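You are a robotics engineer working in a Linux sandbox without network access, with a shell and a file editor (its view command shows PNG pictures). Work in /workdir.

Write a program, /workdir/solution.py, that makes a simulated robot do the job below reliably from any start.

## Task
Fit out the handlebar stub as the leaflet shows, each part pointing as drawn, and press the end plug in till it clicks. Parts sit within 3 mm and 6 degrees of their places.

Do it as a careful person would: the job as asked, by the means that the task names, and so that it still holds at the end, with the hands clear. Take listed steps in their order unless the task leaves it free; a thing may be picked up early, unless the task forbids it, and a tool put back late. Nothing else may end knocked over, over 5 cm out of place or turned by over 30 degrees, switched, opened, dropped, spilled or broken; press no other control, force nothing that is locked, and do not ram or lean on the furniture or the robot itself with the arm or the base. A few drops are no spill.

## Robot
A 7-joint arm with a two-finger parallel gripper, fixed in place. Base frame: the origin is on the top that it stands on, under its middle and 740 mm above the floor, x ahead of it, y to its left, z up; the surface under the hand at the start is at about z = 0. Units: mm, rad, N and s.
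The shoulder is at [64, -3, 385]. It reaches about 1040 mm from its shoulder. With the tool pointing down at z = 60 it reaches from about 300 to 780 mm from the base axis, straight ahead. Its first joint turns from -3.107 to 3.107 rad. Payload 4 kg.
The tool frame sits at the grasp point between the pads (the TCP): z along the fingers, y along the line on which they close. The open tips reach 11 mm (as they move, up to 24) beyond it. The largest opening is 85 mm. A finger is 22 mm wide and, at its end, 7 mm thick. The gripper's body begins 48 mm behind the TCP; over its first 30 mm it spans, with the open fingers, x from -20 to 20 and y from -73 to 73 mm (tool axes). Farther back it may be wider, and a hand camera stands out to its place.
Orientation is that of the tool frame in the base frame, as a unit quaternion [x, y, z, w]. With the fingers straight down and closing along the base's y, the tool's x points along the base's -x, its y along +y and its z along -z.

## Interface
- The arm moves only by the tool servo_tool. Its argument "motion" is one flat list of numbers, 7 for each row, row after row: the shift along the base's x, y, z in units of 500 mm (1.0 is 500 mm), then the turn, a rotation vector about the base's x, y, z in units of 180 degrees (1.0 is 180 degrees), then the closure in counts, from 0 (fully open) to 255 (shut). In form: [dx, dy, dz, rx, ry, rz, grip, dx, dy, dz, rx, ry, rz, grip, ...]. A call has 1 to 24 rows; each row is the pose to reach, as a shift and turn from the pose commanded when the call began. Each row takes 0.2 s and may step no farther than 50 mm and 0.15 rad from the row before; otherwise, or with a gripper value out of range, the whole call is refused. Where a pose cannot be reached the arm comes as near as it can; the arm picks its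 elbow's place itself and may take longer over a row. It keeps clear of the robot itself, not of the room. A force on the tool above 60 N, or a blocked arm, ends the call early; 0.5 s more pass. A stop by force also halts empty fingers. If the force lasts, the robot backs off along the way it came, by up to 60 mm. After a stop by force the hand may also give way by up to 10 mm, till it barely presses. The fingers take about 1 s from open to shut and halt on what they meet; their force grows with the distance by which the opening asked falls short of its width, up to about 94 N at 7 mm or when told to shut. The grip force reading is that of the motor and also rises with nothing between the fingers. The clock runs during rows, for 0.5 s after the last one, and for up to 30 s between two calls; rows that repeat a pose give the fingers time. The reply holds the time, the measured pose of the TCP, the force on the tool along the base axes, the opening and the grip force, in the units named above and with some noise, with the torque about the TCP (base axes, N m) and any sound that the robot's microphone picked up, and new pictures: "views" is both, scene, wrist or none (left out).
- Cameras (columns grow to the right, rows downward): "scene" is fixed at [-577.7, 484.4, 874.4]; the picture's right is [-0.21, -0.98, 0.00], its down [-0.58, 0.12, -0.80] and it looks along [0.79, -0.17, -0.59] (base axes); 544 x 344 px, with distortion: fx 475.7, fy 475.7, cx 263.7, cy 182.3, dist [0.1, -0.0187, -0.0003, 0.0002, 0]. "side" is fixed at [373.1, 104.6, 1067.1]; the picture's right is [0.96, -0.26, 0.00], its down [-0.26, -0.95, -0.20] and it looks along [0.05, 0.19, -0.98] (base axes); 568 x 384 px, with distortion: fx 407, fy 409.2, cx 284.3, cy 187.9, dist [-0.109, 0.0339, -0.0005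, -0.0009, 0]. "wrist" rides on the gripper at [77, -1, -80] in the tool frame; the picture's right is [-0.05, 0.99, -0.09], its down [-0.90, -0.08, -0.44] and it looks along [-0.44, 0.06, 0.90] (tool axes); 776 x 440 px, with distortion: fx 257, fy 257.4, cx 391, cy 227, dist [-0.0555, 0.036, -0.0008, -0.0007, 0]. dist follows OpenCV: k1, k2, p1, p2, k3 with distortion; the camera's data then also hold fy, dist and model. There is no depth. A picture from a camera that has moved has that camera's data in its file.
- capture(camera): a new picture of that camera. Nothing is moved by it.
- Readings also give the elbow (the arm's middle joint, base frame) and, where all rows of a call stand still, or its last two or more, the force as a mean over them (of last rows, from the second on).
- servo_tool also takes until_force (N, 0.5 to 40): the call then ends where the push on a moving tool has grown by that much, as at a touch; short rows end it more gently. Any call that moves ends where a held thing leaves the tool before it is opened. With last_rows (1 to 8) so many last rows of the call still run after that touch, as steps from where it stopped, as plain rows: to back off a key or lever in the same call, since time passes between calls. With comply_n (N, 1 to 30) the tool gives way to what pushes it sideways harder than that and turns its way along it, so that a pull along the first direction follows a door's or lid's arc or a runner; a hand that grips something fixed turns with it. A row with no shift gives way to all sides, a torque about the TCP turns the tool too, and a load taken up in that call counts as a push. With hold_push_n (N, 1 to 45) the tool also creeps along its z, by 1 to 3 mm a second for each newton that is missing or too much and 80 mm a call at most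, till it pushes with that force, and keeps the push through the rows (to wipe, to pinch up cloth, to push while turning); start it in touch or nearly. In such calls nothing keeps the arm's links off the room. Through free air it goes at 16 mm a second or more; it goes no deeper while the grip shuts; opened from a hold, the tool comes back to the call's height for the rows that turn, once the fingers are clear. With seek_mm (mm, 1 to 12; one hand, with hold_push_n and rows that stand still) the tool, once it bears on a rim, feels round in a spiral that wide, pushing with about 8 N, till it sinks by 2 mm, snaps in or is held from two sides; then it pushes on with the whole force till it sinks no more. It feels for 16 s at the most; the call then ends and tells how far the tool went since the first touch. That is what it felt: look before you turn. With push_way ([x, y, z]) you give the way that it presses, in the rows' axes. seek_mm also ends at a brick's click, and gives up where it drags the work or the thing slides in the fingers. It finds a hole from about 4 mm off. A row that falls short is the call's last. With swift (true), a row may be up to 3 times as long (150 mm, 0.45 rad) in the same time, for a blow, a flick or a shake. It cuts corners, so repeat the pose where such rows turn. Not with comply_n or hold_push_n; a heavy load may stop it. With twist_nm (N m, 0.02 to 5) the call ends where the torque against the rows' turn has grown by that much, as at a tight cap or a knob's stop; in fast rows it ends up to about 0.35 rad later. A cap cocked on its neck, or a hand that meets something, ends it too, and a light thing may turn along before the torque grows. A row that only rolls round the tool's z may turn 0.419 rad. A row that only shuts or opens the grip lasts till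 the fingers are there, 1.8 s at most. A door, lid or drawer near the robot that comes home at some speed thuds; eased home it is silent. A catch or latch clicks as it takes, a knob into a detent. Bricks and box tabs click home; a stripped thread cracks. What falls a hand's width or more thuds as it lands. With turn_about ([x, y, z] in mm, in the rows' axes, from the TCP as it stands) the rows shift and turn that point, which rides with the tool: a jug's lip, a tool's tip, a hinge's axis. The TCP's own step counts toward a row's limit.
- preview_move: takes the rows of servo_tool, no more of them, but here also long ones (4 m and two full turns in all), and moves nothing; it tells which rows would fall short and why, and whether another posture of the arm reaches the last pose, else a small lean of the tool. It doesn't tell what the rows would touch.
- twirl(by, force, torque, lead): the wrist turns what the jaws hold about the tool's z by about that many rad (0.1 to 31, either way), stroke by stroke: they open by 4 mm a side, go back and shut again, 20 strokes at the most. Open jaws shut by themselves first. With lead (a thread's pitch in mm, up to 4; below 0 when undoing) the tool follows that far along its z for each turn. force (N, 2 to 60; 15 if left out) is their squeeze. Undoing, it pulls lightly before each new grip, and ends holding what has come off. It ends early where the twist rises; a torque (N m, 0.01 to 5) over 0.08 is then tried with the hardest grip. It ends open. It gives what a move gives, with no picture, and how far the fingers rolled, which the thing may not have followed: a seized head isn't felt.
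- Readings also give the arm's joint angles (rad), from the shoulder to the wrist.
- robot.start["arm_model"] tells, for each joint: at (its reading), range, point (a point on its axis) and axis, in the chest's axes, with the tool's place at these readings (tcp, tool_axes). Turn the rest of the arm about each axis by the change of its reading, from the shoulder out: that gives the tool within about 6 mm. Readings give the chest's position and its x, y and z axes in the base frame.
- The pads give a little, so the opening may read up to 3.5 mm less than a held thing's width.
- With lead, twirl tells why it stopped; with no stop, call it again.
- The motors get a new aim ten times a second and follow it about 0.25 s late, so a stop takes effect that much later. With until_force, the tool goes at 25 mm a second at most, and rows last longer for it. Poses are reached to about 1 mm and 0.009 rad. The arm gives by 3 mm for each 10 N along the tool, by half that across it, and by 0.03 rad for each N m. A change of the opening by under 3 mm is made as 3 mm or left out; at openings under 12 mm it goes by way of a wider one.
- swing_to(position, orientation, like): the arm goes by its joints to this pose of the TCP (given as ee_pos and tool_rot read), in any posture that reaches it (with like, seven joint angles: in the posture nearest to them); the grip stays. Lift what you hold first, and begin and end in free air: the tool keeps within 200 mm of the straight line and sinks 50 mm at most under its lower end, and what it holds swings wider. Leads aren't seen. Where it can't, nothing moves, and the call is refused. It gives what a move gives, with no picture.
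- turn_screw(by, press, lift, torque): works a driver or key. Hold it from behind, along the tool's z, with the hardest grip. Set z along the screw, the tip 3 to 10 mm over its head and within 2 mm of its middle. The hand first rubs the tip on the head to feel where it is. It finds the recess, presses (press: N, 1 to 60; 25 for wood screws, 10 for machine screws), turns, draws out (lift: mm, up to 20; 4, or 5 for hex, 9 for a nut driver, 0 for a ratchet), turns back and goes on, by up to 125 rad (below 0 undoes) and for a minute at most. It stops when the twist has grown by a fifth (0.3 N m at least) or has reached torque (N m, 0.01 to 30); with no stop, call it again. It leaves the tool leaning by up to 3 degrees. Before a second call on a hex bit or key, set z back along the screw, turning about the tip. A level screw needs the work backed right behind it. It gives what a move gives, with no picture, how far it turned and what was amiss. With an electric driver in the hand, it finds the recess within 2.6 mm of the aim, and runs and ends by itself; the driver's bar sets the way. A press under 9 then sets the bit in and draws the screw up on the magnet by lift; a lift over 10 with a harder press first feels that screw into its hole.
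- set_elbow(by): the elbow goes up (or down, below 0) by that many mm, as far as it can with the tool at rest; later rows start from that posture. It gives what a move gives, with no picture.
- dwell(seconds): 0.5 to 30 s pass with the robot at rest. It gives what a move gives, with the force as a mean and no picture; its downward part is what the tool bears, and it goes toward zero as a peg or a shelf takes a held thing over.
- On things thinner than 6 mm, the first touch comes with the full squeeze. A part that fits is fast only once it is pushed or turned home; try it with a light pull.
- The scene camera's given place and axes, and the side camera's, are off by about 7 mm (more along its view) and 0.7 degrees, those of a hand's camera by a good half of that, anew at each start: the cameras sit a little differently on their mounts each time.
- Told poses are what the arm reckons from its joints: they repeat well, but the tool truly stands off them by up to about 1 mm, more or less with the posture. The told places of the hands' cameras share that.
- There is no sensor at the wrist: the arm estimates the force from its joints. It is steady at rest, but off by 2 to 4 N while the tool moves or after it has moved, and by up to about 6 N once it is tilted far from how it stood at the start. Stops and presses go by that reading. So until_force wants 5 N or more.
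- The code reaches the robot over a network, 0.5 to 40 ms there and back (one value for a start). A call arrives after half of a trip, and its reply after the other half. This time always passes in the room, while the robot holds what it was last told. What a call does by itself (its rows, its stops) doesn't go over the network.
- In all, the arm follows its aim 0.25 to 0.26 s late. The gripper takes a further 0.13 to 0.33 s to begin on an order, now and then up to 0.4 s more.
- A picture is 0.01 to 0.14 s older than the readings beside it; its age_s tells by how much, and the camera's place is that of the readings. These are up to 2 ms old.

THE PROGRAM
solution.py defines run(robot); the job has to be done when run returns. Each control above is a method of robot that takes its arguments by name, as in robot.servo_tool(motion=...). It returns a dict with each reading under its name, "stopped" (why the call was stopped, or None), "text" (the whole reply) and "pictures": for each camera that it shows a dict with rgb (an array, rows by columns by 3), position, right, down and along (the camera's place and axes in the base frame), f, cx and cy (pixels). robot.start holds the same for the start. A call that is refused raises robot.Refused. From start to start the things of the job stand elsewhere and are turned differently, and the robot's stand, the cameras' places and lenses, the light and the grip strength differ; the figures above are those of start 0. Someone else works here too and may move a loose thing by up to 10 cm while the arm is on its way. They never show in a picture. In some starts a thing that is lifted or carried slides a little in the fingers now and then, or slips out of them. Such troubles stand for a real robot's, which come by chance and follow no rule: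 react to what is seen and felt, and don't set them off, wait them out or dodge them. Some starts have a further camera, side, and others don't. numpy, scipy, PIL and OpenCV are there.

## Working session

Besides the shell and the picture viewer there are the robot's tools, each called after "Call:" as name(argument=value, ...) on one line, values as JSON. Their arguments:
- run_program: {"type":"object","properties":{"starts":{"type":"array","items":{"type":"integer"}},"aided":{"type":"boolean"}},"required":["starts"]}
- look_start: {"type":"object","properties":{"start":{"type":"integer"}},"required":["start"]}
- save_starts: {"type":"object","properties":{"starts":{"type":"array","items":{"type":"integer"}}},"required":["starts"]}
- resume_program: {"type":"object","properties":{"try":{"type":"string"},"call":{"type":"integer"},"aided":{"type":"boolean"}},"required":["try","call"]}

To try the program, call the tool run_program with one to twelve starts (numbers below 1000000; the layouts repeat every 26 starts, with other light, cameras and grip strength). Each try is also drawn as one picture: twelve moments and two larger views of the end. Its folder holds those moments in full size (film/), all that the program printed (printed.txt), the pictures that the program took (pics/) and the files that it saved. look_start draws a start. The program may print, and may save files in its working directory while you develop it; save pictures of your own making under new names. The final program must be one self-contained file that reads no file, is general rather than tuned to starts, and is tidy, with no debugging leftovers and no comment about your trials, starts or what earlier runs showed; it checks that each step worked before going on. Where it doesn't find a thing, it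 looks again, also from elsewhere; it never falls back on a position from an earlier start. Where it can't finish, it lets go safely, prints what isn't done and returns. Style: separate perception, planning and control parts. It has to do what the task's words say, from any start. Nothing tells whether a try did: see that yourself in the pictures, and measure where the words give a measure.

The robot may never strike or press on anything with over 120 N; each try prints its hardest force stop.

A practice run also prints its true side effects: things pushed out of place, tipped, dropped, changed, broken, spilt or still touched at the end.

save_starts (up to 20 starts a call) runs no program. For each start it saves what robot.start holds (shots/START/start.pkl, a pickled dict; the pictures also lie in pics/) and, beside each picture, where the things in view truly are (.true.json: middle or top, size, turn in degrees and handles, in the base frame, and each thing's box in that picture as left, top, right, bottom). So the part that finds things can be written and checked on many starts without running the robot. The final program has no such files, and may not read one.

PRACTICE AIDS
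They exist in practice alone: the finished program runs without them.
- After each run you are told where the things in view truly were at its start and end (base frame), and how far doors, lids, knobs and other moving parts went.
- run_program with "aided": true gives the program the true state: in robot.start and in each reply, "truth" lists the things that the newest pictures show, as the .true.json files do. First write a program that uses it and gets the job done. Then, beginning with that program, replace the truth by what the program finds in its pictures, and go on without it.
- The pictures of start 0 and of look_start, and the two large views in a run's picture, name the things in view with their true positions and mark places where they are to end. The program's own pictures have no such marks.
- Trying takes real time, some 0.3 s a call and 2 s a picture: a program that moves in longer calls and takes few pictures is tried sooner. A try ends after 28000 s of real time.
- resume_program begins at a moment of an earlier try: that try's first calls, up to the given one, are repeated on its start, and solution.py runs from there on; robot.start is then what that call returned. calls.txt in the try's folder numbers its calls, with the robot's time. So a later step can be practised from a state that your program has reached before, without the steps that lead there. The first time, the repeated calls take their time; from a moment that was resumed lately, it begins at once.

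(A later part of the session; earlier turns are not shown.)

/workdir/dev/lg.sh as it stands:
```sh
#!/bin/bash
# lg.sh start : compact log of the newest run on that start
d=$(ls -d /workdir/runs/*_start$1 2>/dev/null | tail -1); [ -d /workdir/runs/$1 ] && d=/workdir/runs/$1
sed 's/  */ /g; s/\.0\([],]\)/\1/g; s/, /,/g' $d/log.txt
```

View /workdir/runs/040_start23/film.png

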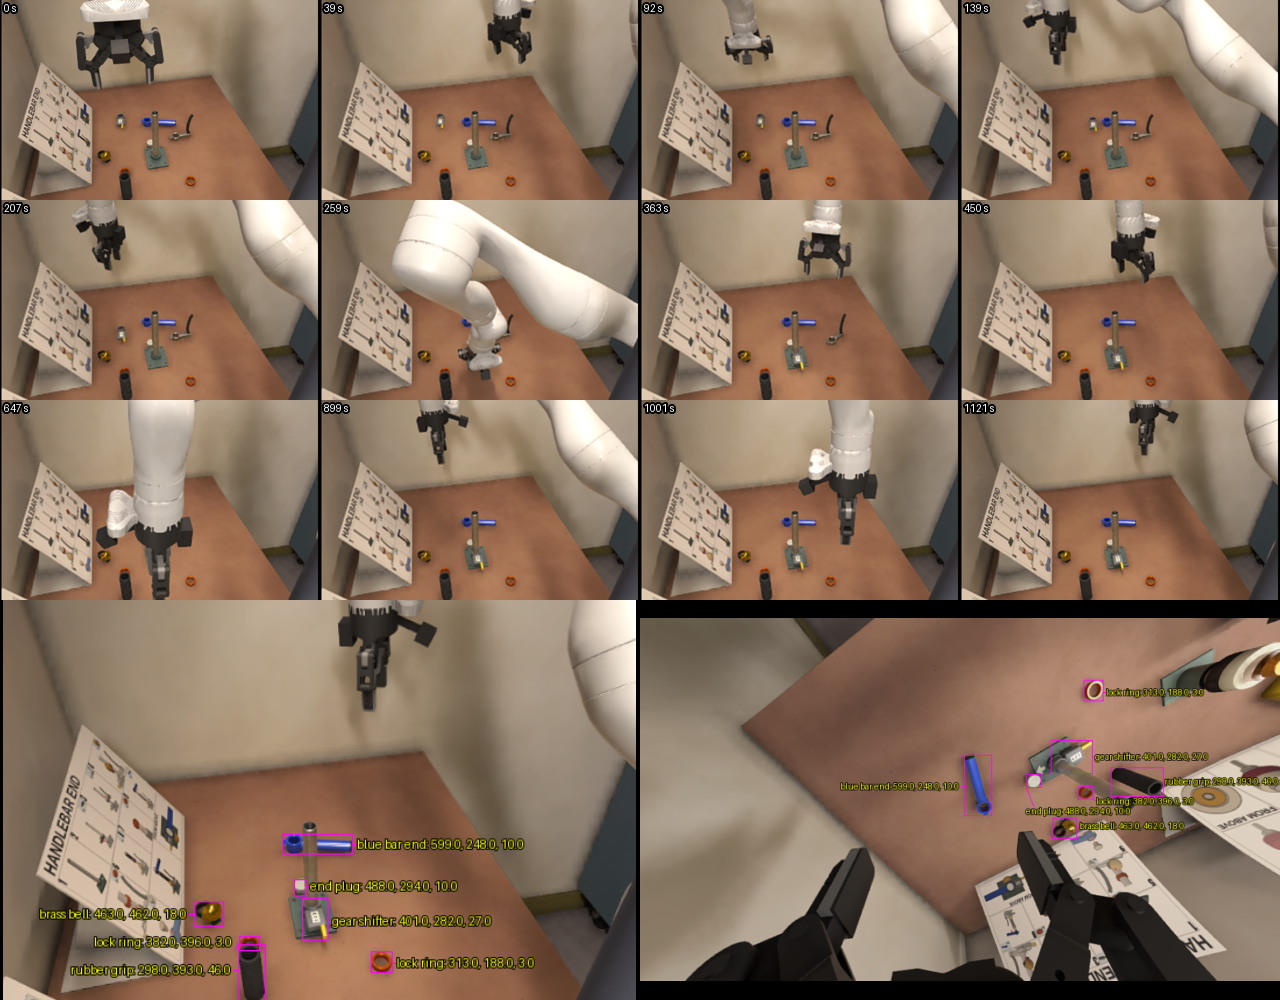

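```bash
cd /workdir && dev/lg.sh 23 | awk '/^PLAN brake/{f++} f>=2' | sed -n '1p;16,30p' | cut -c1-200; echo; dev/lg.sh 24 | grep scene; dev/lg.sh 24 | awk '/^PLAN/{f=0} /^PLAN rubber grip stub/{f=1;g=0; print} / rim /{g=1;n=0} f&&g&&n++<13' | cut -c1-180
```

```text
PLAN brake lever stub [((53,0,90),-10,180,0) open 28 n2 c0.00 at [481,140,-2] tilt 0] [((53,0,90),-10,180,0) open 19 n2 c0.20 at [429,283,34] tilt 0] 0.1s
 follow top brake lever d [0,0.1,0.4] rot [0,0,-0] sup 0.69>0.70 | err [-1.9,1.7,0.1] yaw 0.4 tilt 0/0
 #168 419s servo 10r [-0,0.1,-39.6] 10 -> [510.3,92.6,101.9] F [-1,1,-1] w 28.4 0.1 
 #169 420s servo 1r [0,0,0] -> [510.4,92.7,102.2] F [-1,1,-1] w 28.4 0.1 PIC 
 follow top brake lever d [-0,-0,0.8] rot [0,0,-0] sup 0.64>0.66 | err [-1.9,1.7,0.9] yaw 0.3 tilt 0/0
 #170 423s servo 3r [0,0,0] -> [510.5,92.8,102.1] F [-1,2,-1] w 10.4 35.4 
 #171 427s servo 20r [0.3,-0.3,278] -> [510.6,92.4,380.4] F [-2,1,-3] w 10.4 35.1 
 #172 428s swing -> [512.9,111.1,381.2] F [-2,-1,1] w 3.2 0.0 thud,thud the held thing left the tool; the commanded pose is now the measured one 
!! Step 2,brake lever: it slipped out of the fingers.
 forget brake lever
 #173 431s servo 3r [0,0,0] -> [512.8,110.2,381.5] F [-1,-1,1] w 85.2 0.1 thud,thud 
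 #174 433s swing -> [349.4,273.5,309.5] F [-2,0,-0] w 85.2 0.0 
 #175 434s servo 1r [0,0,0] -> [350.1,273,309.7] F [-2,0,0] w 85.2 0.1 PIC 
 #176 436s swing -> [387,303,312.7] F [-3,-1,-2] w 85.2 0.1 
 #177 439s swing -> [424.3,330.7,312.9] F [-2,-0,-0] w 85.2 0.1 
 #178 442s swing -> [460.2,357.1,309.5] F [-3,1,-1] w 85.2 0.0 

scene [509.1,208.8,-3.7] yaw -3.5 up [0,0,1] 1.055 top 214.1 mount [-0.5,1.3,0.9] 25s
PLAN rubber grip stub [((0,0,82),0,0,0) open 51 n2 c0.00 at [637,193,-4] tilt 0] [((0,0,82),0,0,0) open 42 n2 c0.30 at [509,209,79] tilt 0] 1.1s
 rim 314.3 end [512.4,208.5,179.9]
 #272 683s servo 7r [0,0,-5] 9 -> [512.6,208.9,314.3] F [1,-0,2] w 27.7 2.2 
 #273 685s servo 8r [0,0,-2.5] -> [511.7,209,310.9] F [1,0,0] w 28.1 2.7 
 #274 686s servo 3r [0,0,0] -> [512.1,207.7,311] F [1,0,1] w 24.6 5.9 
 #275 688s servo 8r [0,0,-3.2] -> [512.4,208.6,307.7] F [1,-0,1] w 31.2 0.0 thud 
 #276 689s servo 1r [0,0,0] -> [512.4,208.5,307.3] F [1,-0,1] w 31.2 0.1 PIC 
 follow hand rubber grip LOST d [0,0,0] rot [0,0,0] sup 0.04>0.04 | err [-200.8,-13.3,244.3] yaw 0.0 tilt 0/90
!! Step 5,rubber grip: it isn't in the fingers as it was taken.
 #277 691s servo 3r [0,0,0] -> [512.4,208.5,307.4] F [1,-0,1] w 27.3 0.1 
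 #278 692s servo 3r [0,0,0] -> [512.4,208.5,307.4] F [1,-0,1] w 24.6 0.1 
 #279 693s servo 3r [0,0,0] -> [512.4,208.5,307.4] F [1,-0,1] w 19.1 0.0 
 #280 695s servo 3r [0,0,0] -> [512.4,208.5,307.4] F [1,-0,1] w 15.2 0.1 
 #281 696s servo 3r [0,0,0] -> [512.4,208.5,307.4] F [1,-0,1] w 41.3 0.1 
PLAN rubber grip stub [((0,0,82),0,0,0) open 51 n2 c0.00 at [569,-1,-4] tilt 0] [((0,0,82),0,0,0) open 42 n2 c0.30 at [509,209,79] tilt 0] 1.1s
 rim 311.6 end [511.8,208.6,177.2]
 #357 877s servo 7r [0,0,-5] 9 -> [512.2,208.3,311.9] F [1,-1,3] w 26.1 3.8 
 #358 879s servo 8r [0,0,-2.5] -> [511.9,208.7,308.5] F [2,0,2] w 26.1 3.8 
 #359 882s servo 8r [0,0,-3.2] -> [511.7,208.4,305.2] F [2,0,1] w 32.0 0.1 thud 
 #360 882s servo 1r [0,0,0] -> [511.6,208.5,305.1] F [2,0,1] w 31.6 0.1 PIC 
 follow hand rubber grip LOST d [0,0,0] rot [0,0,0] sup 0.03>0.03 | err [-219,-5.4,244.8] yaw 0.0 tilt 0/90
!! Step 5,rubber grip: it isn't in the fingers as it was taken.
 #361 884s servo 3r [0,0,0] -> [511.6,208.4,305.1] F [2,0,1] w 28.1 0.0 
 #362 885s servo 3r [0,0,0] -> [511.6,208.5,305] F [2,0,1] w 24.2 0.0 
 #363 887s servo 3r [0,0,0] -> [511.6,208.4,305] F [2,0,1] w 19.9 0.1 
 #364 888s servo 3r [0,0,0] -> [511.6,208.4,305] F [2,0,1] w 15.2 0.1 
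 #365 890s servo 3r [0,0,0] -> [511.6,208.4,305] F [2,0,1] w 41.3 0.2 
 #366 892s servo 6r [-0.2,-0.2,76.7] -> [511.3,208.5,381.7] F [2,0,-0] w 41.3 0.2 
PLAN rubber grip stub [((0,0,82),5,0,0) open 51 n3 c0.10 at [765,193,-4] tilt 0] [((0,0,82),5,0,0) open 42 n2 c0.30 at [509,209,79] tilt 0] 1.2s
 rim 313.1 end [514.5,208.7,178.8]
 #550 1356s servo 7r [0,0,-5] 9 -> [514.1,208.5,312.4] F [2,-0,1] w 28.1 2.9 
 #551 1357s servo 8r [0,0,-2.5] -> [514.5,207.3,310.2] F [2,0,0] w 27.7 2.7 stopped in row 7: the held thing left the tool; the commanded pose is now the measured one 
 #552 1359s servo 8r [0,0,-3.2] -> [514.2,206.6,307] F [2,-0,0] w 30.8 2.0 
 #553 1360s servo 1r [0,0,0] -> [514.3,207.4,307.3] F [2,0,1] w 30.4 0.1 PIC 
 follow hand rubber grip LOST d [0,0,0] rot [0,0,0] sup 0.05>0.05 | err [-210.9,38,192.4] yaw 0.0 tilt 0/116
!! Step 5,rubber grip: it isn't in the fingers as it was taken.
 #554 1362s servo 3r [0,0,0] -> [514.3,207.4,307.3] F [2,0,1] w 27.7 0.1 thud 
 #555 1363s servo 3r [0,0,0] -> [514.3,207.4,307.3] F [2,0,1] w 23.8 0.1 
 #556 1364s servo 3r [0,0,0] -> [514.3,207.4,307.3] F [2,0,1] w 19.5 0.1 
 #557 1366s servo 3r [0,0,0] -> [514.3,207.4,307.3] F [2,0,1] w 14.8 0.2 
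 #558 1367s servo 3r [0,0,0] -> [514.3,207.4,307.3] F [2,0,1] w 41.7 0.0 
 #559 1369s servo 6r [-0.2,0.1,76.1] -> [514,207.1,383.5] F [2,-0,1] w 41.7 0.2 
PLAN rubber grip stub [((0,0,82),0,0,0) open 51 n3 c0.00 at [755,167,-4] tilt 0] [((0,0,82),0,0,0) open 42 n2 c0.30 at [509,209,79] tilt 0] 1.1s
 rim 311.9 end [513.2,208.7,177.5]
 #667 1636s servo 7r [0,0,-5] 9 -> [513.1,208.8,311.3] F [2,0,2] w 28.1 2.8 
 #668 1638s servo 8r [0,0,-2.5] -> [513.7,208.7,308.6] F [2,0,1] w 28.1 3.3 
 #669 1639s servo 3r [0,0,0] -> [513.7,208.7,308.8] F [2,0,2] w 25.0 6.8 
 #670 1641s servo 8r [0,0,-3.2] -> [513.1,208.8,305] F [3,-1,1] w 31.2 0.0 thud 
 #671 1642s servo 1r [0,0,0] -> [513,208.4,305.2] F [3,-1,1] w 31.2 0.0 PIC 
 follow hand rubber grip LOST d [0,0,0] rot [0,0,0] sup 0.04>0.04 | err [-112.2,-153.5,244.6] yaw 0.0 tilt 0/90
!! Step 5,rubber grip: it isn't in the fingers as it was taken.
 #672 1644s servo 3r [0,0,0] -> [513,208.4,305.1] F [3,-1,1] w 27.7 0.0 
 #673 1645s servo 3r [0,0,0] -> [513,208.5,305.1] F [3,-1,1] w 24.6 0.4 
 #674 1646s servo 3r [0,0,0] -> [513,208.5,305.1] F [3,-1,1] w 19.1 0.5 
 #675 1648s servo 3r [0,0,0] -> [513,208.4,305.1] F [3,-1,1] w 15.2 0.4 
 #676 1650s servo 3r [0,0,0] -> [513,208.5,305.1] F [3,-1,1] w 41.3 0.1 
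PLAN rubber grip stub [((0,0,82),0,0,0) open 51 n2 c0.00 at [323,335,-4] tilt 0] [((0,0,82),0,0,0) open 42 n2 c0.30 at [509,209,79] tilt 0] 1.2s
 rim 309.4 end [509.4,208.7,175.1]
 #791 1941s servo 7r [0,0,-5] 9 -> [509.3,209.2,309.4] F [2,-0,2] w 28.1 2.7 
 #792 1943s servo 8r [0,0,-2.5] -> [509.3,208.4,306.5] F [2,1,2] w 28.1 2.1 
 #793 1945s servo 3r [0,0,0] -> [509.3,208.4,306.6] F [2,1,2] w 24.6 5.4 
 #794 1947s servo 8r [0,0,-3.2] -> [508.5,209.2,303.3] F [0,-0,3] w 32.4 13.0 
 #795 1948s servo 1r [0,0,0] -> [508.4,209.4,303.3] F [0,0,3] w 32.4 13.3 PIC 
 follow hand rubber grip d [0.6,0.9,-2.3] rot [-0.5,-6,-0] sup 0.27>0.59 | err [-1.2,0.5,-0.8] yaw 0.0 tilt 6/7
 #796 1951s servo 13r [-10.1,-0.5,-0.4] -> [500.2,208.9,302.2] F [2,-1,1] w 38.2 1.2 stopped in row 13: the held thing left the tool; the commanded pose is now the measured one 
 #797 1954s servo 8r [0,0,-3.2] -> [500.4,208.2,299.4] F [3,0,2] w 31.2 0.1 
 #798 1954s servo 1r [0,0,0] -> [500.3,208,299.3] F [3,0,2] w 31.2 0.0 PIC 
 follow hand rubber grip LOST d [0,0,0] rot [0,0,0] sup 0.14>0.14 | err [1.2,-0.6,130] yaw 0.0 tilt 0/0
!! Step 5,rubber grip: it isn't in the fingers as it was taken.
 #799 1956s servo 3r [0,0,0] -> [500.3,208,299.2] F [3,0,2] w 27.7 0.2 
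```

```bash
cd /workdir && ls dev/x_*; for f in 2 3 4 5 6; do echo "#### $f"; cat dev/x_grip$f.py 2>/dev/null | head -40; done | cut -c1-210
```

```text
dev/x_drop.py
dev/x_grip.py
dev/x_grip10.py
dev/x_grip2.py
dev/x_grip3.py
dev/x_grip4.py
dev/x_grip5.py
dev/x_grip6.py
dev/x_grip7.py
dev/x_grip8.py
dev/x_grip9.py
#### 2

LIGHT_SQUEEZES=(2.4,3.0,2.0,3.5,2.7)
def _only(self):
    self.survey(); sc=self.scene
    for p in sc.parts[:4]: sc.stack.append(p); p.body=sc.seat(p)
    n=[0]
    def lower(body):
        self.hold.offers=0; self.sink_to(self.arm.height-20,12); print('THREADED',self.arm.opening,self.arm.reading['grip_force']); self.check_held(self.arm.look()); self.withdraw(); self.set_down(None)
    self.lower=lower
    cr=self.arm.cradle
    def cradle(w): n[0]+=1; cr(w); print('CRADLE',LIGHT_SQUEEZES[(n[0]-1)%5],round(w-self.arm.opening,1),self.arm.reading['grip_force'])
    self.arm.cradle=cradle
    for _ in range(16):
        try:
            self.stack_checked=True
            if n[0]>=5 and not self.hold: break
            if len(sc.stack)==4: self.step(5)
        except Impasse: break
        except Setback as e:
            print(e)
            if self.hold and 'onto' in str(e): self.hold.offers=0
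    self.recover()
Job.run=_only
#### 3

object.__setattr__(GRIP,'slides',((60,0),))
LEANS=[0]
def _only(self):
    self.survey(); sc=self.scene; arm=self.arm
    for p in sc.parts[:4]: sc.stack.append(p); p.body=sc.seat(p)
    def cradle(w): arm.spread(w-5); arm.cradling=False; print('CRADLE',round(w-self.arm.opening,1),self.arm.reading['grip_force'])
    arm.cradle=cradle
    def thread(rim):
        while arm.height>rim-62 and arm.load<35:
            arm.servo([arm.aim.shifted(-2*Z)]*2)
        arm.look()
    self.thread_on=thread
    self.stack_checked=True
    try: self.step(5)
    except Setback as e: print(e)
    self.withdraw()
Job.run=_only
#### 4

LIGHT_SQUEEZES=(3.0,5.0,3.0,4.0,2.2)
object.__setattr__(GRIP,'pinches',(Pinch((0,0,82),31,12),))
def _only(self):
    self.survey(); sc=self.scene; arm=self.arm
    for p in sc.parts[:4]: sc.stack.append(p); p.body=sc.seat(p)
    n=[0]
    def thread(rim):
        arm.cradling=False
        for gap in ((4,20) if n[0]==1 else (20,38) if n[0] in(2,4) else (20,4)):
            bottom=self.track_held().body.corners[:,2].min()-sc.tube_top[2]
            p=arm.aim.shifted(-bottom*Z)
            arm.reach([p.shifted(gap*Z)],10); arm.servo([p.shifted(gap*Z)]*3)
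            w0=arm.opening,arm.reading['grip_force']
            arm.servo([p.shifted(-11*Z)]*2)
            print('TRY',LIGHT_SQUEEZES[n[0]-1],'gap',gap,'sq',round(self.hold.grasp.width-w0[0],1),w0[1],'->',round(self.hold.grasp.width-arm.opening,1),arm.reading['grip_force'],'F',arm.load, self.check_held(a
        self.hold.offers=0; arm.grip(self.hold.grasp.width,True); self.withdraw(); self.set_down(None); raise Setback('next')
    self.thread_on=thread
    cr=self.arm.cradle
    def cradle(w): n[0]+=1; cr(w)
    self.arm.cradle=cradle
    for _ in range(16):
        try:
            self.stack_checked=True
            if n[0]>=5 and not self.hold: break
            if len(sc.stack)==4: self.step(5)
        except Impasse: break
        except Setback as e:
            print(e)
    self.recover()
Job.run=_only
#### 5

LIGHT_SQUEEZES=(4.8,3.3,4.8,3.3)
object.__setattr__(GRIP,'pinches',(Pinch((0,0,82),31,12),))
def _only(self):
    self.survey(); sc=self.scene; arm=self.arm
    for p in sc.parts[:4]: sc.stack.append(p); p.body=sc.seat(p)
    n=[0]
    def bottom(): return self.track_held().body.pose.p-sc.tube_top
    def thread(rim):
        arm.cradling=False; W=self.hold.grasp.width
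        names=['twist','wigy','tiltx','tilty','dwell']
        for name in (names if n[0]<3 else names[2::-1]+names[3:4]):
            if not self.check_held(arm.look()): break
            b=self.track_held().body
            p=arm.pose.turned(turn_onto(b.axis,Z),b.pose.p).shifted(-bottom())
            arm.reach([p.shifted(4*Z)],10); arm.trace([p.shifted(-1.5*Z)],1)
            w0=arm.opening,arm.reading['grip_force']; ax,ay=unit(np.cross(p.R[:,1],Z)),p.R[:,1]
            rows=[]
            for i,s in enumerate([.5,1,.5,0,-.5,-1,-.5,0,0,0]):
                q=p.shifted((-1.5-0.25*i)*Z)
                rows.append({'twist':q.turned(turn(Z*s*14*DEG),sc.tube_top),'wigy':q.shifted(ay*s*2),'tiltx':q.turned(turn(ax*s*7*DEG),sc.tube_top),'tilty':q.turned(turn(ay*s*7*DEG),sc.tube_top),'dwell':q}[name
            arm.servo(rows)
            print('TRY',LIGHT_SQUEEZES[n[0]-1],name,'sq',round(W-w0[0],1),w0[1],'->',round(W-arm.opening,1),arm.reading['grip_force'],'F',arm.load, self.check_held(arm.look()) and np.round(bottom(),1),round(np.
            arm.reach([p.shifted((75 if arm.reading['grip_force']>7 else 10)*Z)],10); arm.servo([arm.aim]*5)
        self.hold.offers=0; arm.grip(self.hold.grasp.width,True); self.withdraw(); raise Setback('next')
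    self.thread_on=thread
    cr=self.arm.cradle
    def cradle(w): n[0]+=1; cr(w); arm.cradling=False
    self.arm.cradle=cradle
    for _ in range(24):
        try:
            self.stack_checked=True
            if n[0]>=4 and not self.hold: break
            if self.hold and not arm.gripping: arm.grip(self.hold.grasp.width,True)
            if len(sc.stack)==4: self.step(5)
        except Impasse: break
        except Setback as e:
            print(e)
    self.recover()
Job.run=_only
#### 6

EASE=(2.4,1.9,2.4,1.9,2.9,1.5)
object.__setattr__(GRIP,'pinches',(Pinch((0,0,80),31,14),))
def _only(self):
    self.survey(); sc=self.scene; arm=self.arm
    for p in sc.parts[:4]: sc.stack.append(p); p.body=sc.seat(p)
    n=[0]
    def bottom(): return self.track_held().body.pose.p-sc.tube_top
    def thread(rim):
        W=self.hold.grasp.width; e=EASE[n[0]]; n[0]+=1
        self.sink_to(rim-2,9,0.8)
        w0=arm.opening,arm.reading['grip_force']
        arm.gripping=False; arm.asked_opening=W-e
        arm.servo([arm.aim.shifted(-0.7*i*Z) for i in range(1,8)])
        w1=arm.opening,arm.reading['grip_force']
        self.sink_to(rim-14,9,0.8)
        print('TRY',e,'sq',round(W-w0[0],1),w0[1],'->',round(W-w1[0],1),w1[1],'->',round(W-arm.opening,1),arm.reading['grip_force'],'F',arm.load, self.check_held(arm.look()) and np.round(bottom(),1),round(np.ar
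        self.hold.offers=0; arm.grip(self.hold.grasp.width,True); self.withdraw(); raise Setback('next')
    self.thread_on=thread
    def cradle(w): arm.spread(w-6); arm.gripping=True
    self.arm.cradle=cradle
    for _ in range(30):
        try:
            self.stack_checked=True
            if n[0]>=6 and not self.hold or len(sc.stack)!=4: break
            self.recover(); self.stack_checked=True
            if len(sc.stack)==4: self.step(5)
        except Impasse: break
        except Setback as e:
            print(e)
    self.recover()
Job.run=_only
```

```bash
cd /workdir && dev/lg.sh 24 | awk '/^PLAN rubber grip stub/{f++} f==1' | sed -n '14,30p' | cut -c1-180; for s in 10 9 18; do echo; dev/lg.sh $s | awk '/^STRAIGHTEN/{f++} f==1' | grep -v 'follow stub\|tube \[\|swing' | sed -n '10,30p' | cut -c1-150; done
```

```text
 #263 666s servo 1r [0,0,0] -> [636.4,193.1,92.2] F [2,-1,1] w 50.3 0.1 PIC 
 follow top rubber grip d [0.1,-0.1,0.1] rot [0,0,0] sup 0.75>0.76 | err [0,1.2,-0.2] yaw 0.0 tilt 0/0
 #264 668s servo 3r [0,0,0] -> [636.5,193.1,92.5] F [2,-1,2] w 28.1 3.7 
 #265 672s servo 20r [0.6,-0.1,287.6] -> [636.3,192.6,379.3] F [1,-1,-1] w 27.7 2.5 
 #266 675s swing -> [509.2,208.7,379.6] F [2,-0,1] w 27.7 2.4 
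 #267 676s servo 4r [0,0,-35] -> [508.8,208.8,343.8] F [1,0,1] w 27.7 2.8 
 #268 677s servo 1r [0,0,0] -> [508.8,208.8,344.3] F [1,0,1] w 27.7 2.6 PIC 
 follow hand rubber grip d [-0.6,-0.3,4.3] rot [0.2,1.4,0] sup 0.55>0.74 | err [-2.2,1,-1.7] yaw 0.0 tilt 1/1
 tube [-0.01,-0.08,-0]
 #269 679s servo 3r [3.3,-0.2,-25.2] -> [512.7,208.6,319.1] F [1,-0,0] w 27.7 2.7 
 #270 680s servo 1r [0,0,0] -> [512.6,208.6,319.4] F [1,-0,0] w 27.7 2.3 PIC 
 follow hand rubber grip d [0,-0.1,0] rot [0,0,-0] sup 0.72>0.73 | err [-2.5,0.8,-1.6] yaw 0.0 tilt 0/1
 tube [0,0,0]
 #271 681s servo 1r [-0,0,-1] -> [512.4,208.7,318] F [1,-0,0] w 27.7 1.9 
 rim 314.3 end [512.4,208.5,179.9]
 #272 683s servo 7r [0,0,-5] 9 -> [512.6,208.9,314.3] F [1,-0,2] w 27.7 2.2 
 #273 685s servo 8r [0,0,-2.5] -> [511.7,209,310.9] F [1,0,0] w 28.1 2.7 

 #90 196s servo 11r [-0.1,-0.1,-40] 10 -> [415,303.8,288.1] F [1,-0,1] w 40.5 0.0 
 #91 197s servo 1r [0,0,0] -> [415.1,303.8,288.1] F [1,-0,1] w 40.5 0.1 PIC 
 #92 199s servo 3r [0,0,0] -> [414.4,302.5,288.7] F [-2,-4,2] w 30.5 21.6 
 #93 202s servo 15r [-12.2,-0.9,2.1] 12 -> [403.2,302.5,289.8] F [0,-1,-1] w 30.8 24.3 
 #94 204s servo 5r [0.2,0,73.2] -> [403.6,302.8,364.1] F [0,-0,-1] w 30.8 23.9 
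 #96 206s servo 4r [0,0,-35] -> [404.2,302.2,328.1] F [0,-3,-1] w 30.8 23.9 
 #97 207s servo 1r [0,0,0] -> [404.2,302.2,328.6] F [0,-3,-1] w 30.8 24.3 PIC 
 follow hand rubber grip d [-0.1,-0.2,-0.1] rot [0.1,0.1,-0] sup 0.57>0.66 | err [0.1,0.3,-0] yaw 0.0 tilt 0/1
 #98 208s servo 3r [-0.8,-0.1,-29.6] -> [403.4,302.5,298.3] F [0,-2,-1] w 30.8 23.7 
 #99 209s servo 1r [0,0,0] -> [403.4,302.7,298.7] F [0,-2,-1] w 30.8 23.8 PIC 
 follow hand rubber grip d [-0.1,-0.2,-0.2] rot [0.1,0.1,-0] sup 0.58>0.66 | err [0.1,-0.1,-0.8] yaw 0.0 tilt 0/1
 #100 210s servo 1r [0.2,-0.1,-1.2] -> [403.3,302.7,297.7] F [0,-2,-0] w 30.8 24.1 
 rim 293.7 end [403.4,302.3,161.5]
 #101 212s servo 7r [0,0,-5] 9 -> [403.3,302.4,292.8] F [-0,-2,-0] w 30.8 23.7 
 #102 214s servo 8r [0,0,-2.5] -> [403.5,302.5,289.8] F [-1,-2,-1] w 30.8 24.1 
 #103 216s servo 8r [0,0,-3.2] -> [403.5,302.2,286.3] F [-0,-1,1] w 30.8 23.5 
 #104 217s servo 1r [0,0,0] -> [403.7,302.5,287] F [0,-1,1] w 30.8 23.1 PIC 
 follow hand rubber grip d [-0.1,0.1,-0.1] rot [-0,0,0] sup 0.66>0.70 | err [0.2,0.6,-0.4] yaw 0.0 tilt 0/0
 #105 220s servo 8r [0,0,-3.2] -> [403.3,302.4,283.6] F [1,-1,0] w 30.5 21.1 
 #106 220s servo 1r [0,0,0] -> [403.6,302.3,283.5] F [1,-0,0] w 30.5 22.0 PIC 
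 follow hand rubber grip d [-0.1,-0.2,4.7] rot [0.1,1.1,-0] sup 0.54>0.73 | err [-1.1,0.4,-1.6] yaw 0.0 tilt 1/0

 #92 198s servo 11r [-0.1,0.1,-40] 10 -> [501.5,183,263.9] F [0,0,0] w 36.8 0.0 
 #93 199s servo 1r [0,0,0] -> [501.6,183,264.4] F [0,0,0] w 36.8 0.0 PIC 
 #94 201s servo 3r [0,0,0] -> [501.5,183.2,264.3] F [-2,0,1] w 28.3 25.8 
 #95 204s servo 10r [-10.2,0.9,1.8] 12 -> [491.6,184.1,266.3] F [-2,-1,-0] w 28.3 25.9 
 #96 205s servo 5r [0.2,0.1,70.6] -> [491.4,184.1,336.8] F [0,-0,-0] w 28.3 26.4 
 #98 207s servo 4r [0,0,-35] -> [491.3,184.2,301.3] F [0,1,0] w 28.3 25.9 
 #99 208s servo 1r [0,0,0] -> [491.5,184.2,301.4] F [0,1,0] w 28.3 26.4 PIC 
 follow hand rubber grip d [-0,0.1,-0] rot [-0,0,0] sup 0.69>0.70 | err [-1.2,0.2,0.4] yaw 0.0 tilt 0/0
 #100 210s servo 3r [-0.1,0,-29.8] -> [491.2,183.8,270.8] F [-1,0,-1] w 28.3 25.9 
 #101 210s servo 1r [0,0,0] -> [491.1,183.7,271.3] F [-1,0,-1] w 28.3 26.2 PIC 
 follow hand rubber grip d [-0,-0,-0] rot [-0,0,0] sup 0.74>0.75 | err [-0.8,0.8,0.4] yaw 0.0 tilt 0/0
 #102 211s servo 1r [0.1,-0,-1] -> [491.6,184.3,270.7] F [-0,0,-0] w 28.3 25.7 
 rim 266.7 end [491.4,184,146.2]
 #103 213s servo 7r [0,0,-5] 9 -> [491.6,184,268.1] F [-1,0,5] w 28.3 26.6 
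 #104 216s servo 8r [0,0,-2.5] -> [491.4,184.1,262.7] F [-1,0,-0] w 28.3 25.6 
 #105 218s servo 8r [0,0,-3.2] -> [491.4,184.3,260.3] F [-1,-1,0] w 28.3 25.4 
 #106 218s servo 1r [0,0,0] -> [491.4,184.1,260.2] F [-1,-1,-0] w 28.3 26.0 PIC 
 follow hand rubber grip d [0,0.1,0] rot [-0,0,0] sup 0.75>0.75 | err [-0.6,-0,0.3] yaw 0.0 tilt 0/1
 #107 221s servo 8r [0,0,-3.2] -> [491.3,184.1,256.5] F [-1,-0,0] w 28.3 26.2 
 #108 222s servo 1r [0,0,0] -> [491.5,184.1,256.9] F [-1,-0,0] w 28.3 26.2 PIC 
 follow hand rubber grip d [0,0,0] rot [-0,-0,0] sup 0.74>0.75 | err [-0.3,-0,0.9] yaw 0.0 tilt 0/1

 #75 171s servo 11r [-0.1,0,-40.1] 10 -> [465.5,247.5,273] F [-1,-2,1] w 38.4 0.1 
 #76 172s servo 1r [0,0,0] -> [465.6,247.5,273.1] F [-1,-2,1] w 38.4 0.1 PIC 
 #77 174s servo 3r [0,0,0] -> [465.4,247.8,273.3] F [-1,-1,1] w 28.9 14.0 
 #78 176s servo 10r [-7.5,-0.5,1.1] 12 -> [458.2,247.6,273.8] F [1,3,-0] w 28.9 14.1 
 #79 178s servo 6r [0.1,0.3,74] -> [458,247.3,333.7] F [-1,0,-0] w 24.8 0.0 stopped in row 5: the held thing left the tool; the commanded pose is now 
!! Step 5,rubber grip: it slipped out of the fingers.
 #80 179s servo 3r [0,0,0] -> [458.1,247.4,333.6] F [-1,1,0] w 24.8 0.0 
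 #81 180s servo 3r [0,0,0] -> [458,247.4,333.5] F [-1,1,0] w 21.6 0.2 
 #82 182s servo 3r [0,0,0] -> [458,247.3,333.5] F [-1,1,0] w 16.8 0.0 
 #83 183s servo 3r [0,0,0] -> [458,247.3,333.4] F [-1,1,0] w 11.6 0.1 
 #84 185s servo 3r [0,0,0] -> [458,247.3,333.4] F [-1,1,0] w 38.7 0.0 
 #85 186s servo 2r [0,0,14.9] -> [457.8,247,349.3] F [-1,-0,-2] w 38.7 0.0 
 #86 188s servo 3r [0,0,0] -> [458.1,247.4,348.3] F [-2,-1,-1] w 85.2 0.2 
 #91 200s servo 1r [0,0,0] -> [378.6,244.5,342.5] F [-0,-0,-2] w 85.2 0.1 PIC 
 #95 209s servo 1r [0,0,0] -> [496,318,342.6] F [-2,-1,1] w 85.2 0.1 PIC 
 #98 217s servo 1r [0,0,0] -> [500.5,179.1,342.1] F [-2,0,-0] w 85.2 0.0 PIC 
 locate on stub rubber grip None 0.9s 
 forget rubber grip
 #99 222s servo 3r [0,0,0] -> [500.5,179.1,342.2] F [-2,0,-0] w 85.2 0.1 
 #104 236s servo 1r [0,0,0] -> [389.4,263.3,319.6] F [-1,0,0] w 85.2 0.0 PIC 
 #107 243s servo 1r [0,0,0] -> [474.2,315.3,319.1] F [-0,1,-1] w 85.2 0.1 PIC 
```

```bash
cd /workdir && for f in 7 8 9 10; do echo "#### $f"; cat dev/x_grip$f.py | awk '/self.thread_on=thread/{exit} {print}' ; done | cut -c1-170; ls runs | tail -60 | tr '\n' ' '
```

```text
#### 7

EASE=(3.0,2.4,3.0,2.4,3.4)
object.__setattr__(GRIP,'pinches',(Pinch((0,0,72),31,18),))
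object.__setattr__(GRIP,'slides',((40,0),))
def _only(self):
    self.survey(); sc=self.scene; arm=self.arm
    for p in sc.parts[:4]: sc.stack.append(p); p.body=sc.seat(p)
    n=[0]
    def bottom(): return self.track_held().body.pose.p-sc.tube_top
    def thread(rim):
        W=self.hold.grasp.width; e=EASE[n[0]]; n[0]+=1
        self.sink_to(rim-2,9,0.8)
        arm.gripping=False; arm.asked_opening=W-e; T=[]
        while arm.height>rim-36 and arm.load<25 and len(T)<16 and arm.reading['grip_force']<8:
            arm.servo([arm.aim.shifted(-i*Z) for i in range(1,4)])
            t=[t for t in arm.reading['truth'] if 'grip' in t['name']][0]
            T.append(f"{rim-arm.height:.0f}:{W-arm.opening:.1f}/{arm.reading['grip_force']:.0f}/F{arm.load:.0f}/z{t['centre'][2]-48*sc.stub.scale-sc.tube_top[2]:.0f}/t{t[
        print('TRY',e,'lean',round(np.arccos(-arm.pose.R[2,2])/DEG),*T)
        self.sink_to(arm.height-6,9,0.8)
        print('END',round(W-arm.opening,1),arm.reading['grip_force'],'F',arm.load, self.check_held(arm.look()) and np.round(bottom(),1),round(np.arccos(self.track_held().
        self.hold.offers=0; arm.grip(self.hold.grasp.width,True); self.withdraw(); raise Setback('next')
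#### 8

MODES=(('hook',5),('tap',5),('hook',7.5),('hook',5),('hard',25))
object.__setattr__(GRIP,'pinches',(Pinch((0,0,78),31,15),))
def _only(self):
    self.survey(); sc=self.scene; arm=self.arm
    for p in sc.parts[:4]: sc.stack.append(p); p.body=sc.seat(p)
    n=[0]
    def bottom(): return self.track_held().body.pose.p-sc.tube_top
    def thread(rim):
        W=self.hold.grasp.width; mode,sq=MODES[n[0]]; n[0]+=1; T=[]
        b=self.track_held().body
        p=arm.pose.turned(turn_onto(b.axis,Z),b.pose.p).shifted(-bottom()); ay=p.R[:,1]; ax=unit(np.cross(ay,Z))
        def at(y,z,t): return p.turned(turn(-ax*t*DEG),sc.tube_top).shifted(y*ay+z*Z)
        def go(*a,step=2):
            arm.trace([at(*a)],step); arm.servo([at(*a)])
            t=[t for t in arm.reading['truth'] if 'grip' in t['name']][0]
            T.append(f"{a}:{W-arm.opening:.1f}/{arm.reading['grip_force']:.0f}/F{arm.load:.0f}/z{t['centre'][2]-48*sc.stub.scale-sc.tube_top[2]:.0f}/t{t['tilt']}".replace
        if mode=='tap':
            go(32,5,0,step=8); go(32,-8,0,step=5); go(22,-8,0); go(32,-8,0,step=5); go(32,5,0,step=5); go(0,5,0,step=8); go(0,-5,0)
        else:
            if mode=='hard': go(0,3,0); go(0,-4,0); go(0,4,0)
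            go(5,5,10,step=12); go(5,-1,10); go(2,-1.5,10,step=1); go(-1,-2,10,step=1); go(0,-2,0,step=6); go(0,-8,0)
        print('TRY',mode,sq,*T)
        print('END',round(W-arm.opening,1),arm.reading['grip_force'],'F',arm.load, self.check_held(arm.look()) and np.round(bottom(),1),round(np.arccos(self.track_held().
        self.hold.offers=0; self.withdraw(); raise Setback('next')
#### 9

MODES=(2.8,3.3,2.4,4.5,2.8,3.3)
object.__setattr__(GRIP,'pinches',(Pinch((0,0,70),31,19),))
object.__setattr__(GRIP,'slides',((40,0),))
def _only(self):
    self.survey(); sc=self.scene; arm=self.arm
    for p in sc.parts[:4]: sc.stack.append(p); p.body=sc.seat(p)
    n=[0]
    def bottom(): return self.track_held().body.pose.p-sc.tube_top
    def thread(rim):
        W=self.hold.grasp.width; sq=MODES[n[0]]; n[0]+=1; T=[]; arm.cradling=False
        b=self.track_held().body
        p=arm.aim.shifted((rim-arm.aim.p[2])*Z); c=p@self.hold.grasp.tool.inverse()
        def at(z,t): return p.turned(turn(Z*t*DEG),c.p).shifted(z*Z)
        def note(a):
            t=[t for t in arm.reading['truth'] if 'grip' in t['name']][0]
            T.append(f"{a}:{W-arm.opening:.1f}/{arm.reading['grip_force']:.0f}/F{arm.load:.0f}/z{t['centre'][2]-48*sc.stub.scale-sc.tube_top[2]:.0f}/t{t['tilt']}".replace
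        note('air'); arm.trace([at(-2,0)],1); note('rest'); z=-2
        for k in range(9):
            if arm.reading['grip_force']>7 and W-arm.opening<1.3 or arm.load>22: break
            rows=[]
            for s in (.5,1,.5,0,-.5,-1,-.5,0): z-=0.45; rows.append(at(z,s*15))
            arm.servo(rows); note(f'{-z:.0f}')
        arm.trace([at(z-4,0)],1,until_force=8); note('sink')
        print('TRY',sq,*T)
        self.check_held(arm.look())
        self.hold.offers=0; arm.grip(W,True); self.withdraw(); raise Setback('next')
#### 10

MODES=((6.3,3.1,-1),(4.5,1.4),(6.3,3.1,-1),(4.5,1.4),(6.3,3.1,-1),(4.5,1.4),(5.7,2.6,-1),(4.8,1.7))
LEAFLET_ORDER=(GRIP,SHIFTER,LEVER,BELL,RING,RING,BAR_END,PLUG)
object.__setattr__(GRIP,'pinches',(Pinch((0,0,79),31,15),))
object.__setattr__(GRIP,'slides',((80,0),))
def _only(self):
    self.survey(); sc=self.scene; arm=self.arm; n=[0]
    def thread(rim):
        W=self.hold.grasp.width; mode=MODES[n[0]]; n[0]+=1; T=[]; arm.cradling=False
        p=arm.aim.shifted((rim-arm.aim.p[2])*Z); c=p@self.hold.grasp.tool.inverse()
        def at(z,t): return p.turned(turn(Z*t*DEG),c.p).shifted(z*Z)
        def note(a):
            t=[t for t in arm.reading['truth'] if 'grip' in t['name']][0]
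            T.append(f"{a}:{W-arm.opening:.1f}/{arm.reading['grip_force']:.0f}/z{t['centre'][2]-48*sc.stub.scale-sc.tube_top[2]:.0f}/t{min(t['tilt'],180-t['tilt'])}{arm.r
        note('air'); arm.trace([at(-1.5,0)],1); note('rest'); z=-1.5
        for sq in mode:
            if arm.reading['grip_force']>6 and W-arm.opening<1.3: break
            if sq>5: continue
            arm.asked_opening=W-sq
            for k in range(1+(0<sq<4)):
                rows=[]
                for s in (.5,1,.5,0,-.5,-1,-.5,0): z-=0.4; rows.append(at(z,s*15*(sq>0)))
                arm.servo(rows); note(sq)
        print('TRY',*T)
        self.hold.offers=0; arm.grip(W,True); raise Setback('next')
023_start18 023_start19 023_start20 023_start21 024_start10 024_start18 024_start19 024_start9 025_start10 025_start13 025_start18 025_start19 026_start10 026_start18 026_start19 027_start10 027_start18 028_start10 028_start18 028_start19 028_start9 029_start10 029_start9 030_start10 030_start19 030_start9 031_start10 031_start19 031_start9 032_start10 032_start9 033_start10 033_start18 033_start9 034_start10 034_start8 034_start9 035_start10 035_start19 035_start8 036_start10 036_start18 036_start19 036_start8 037_start10 037_start13 037_start19 037_start8 038_start10 038_start12 038_start19 038_start8 039_start10 039_start18 039_start8 039_start9 040_start22 040_start23 040_start24 040_start25 
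```

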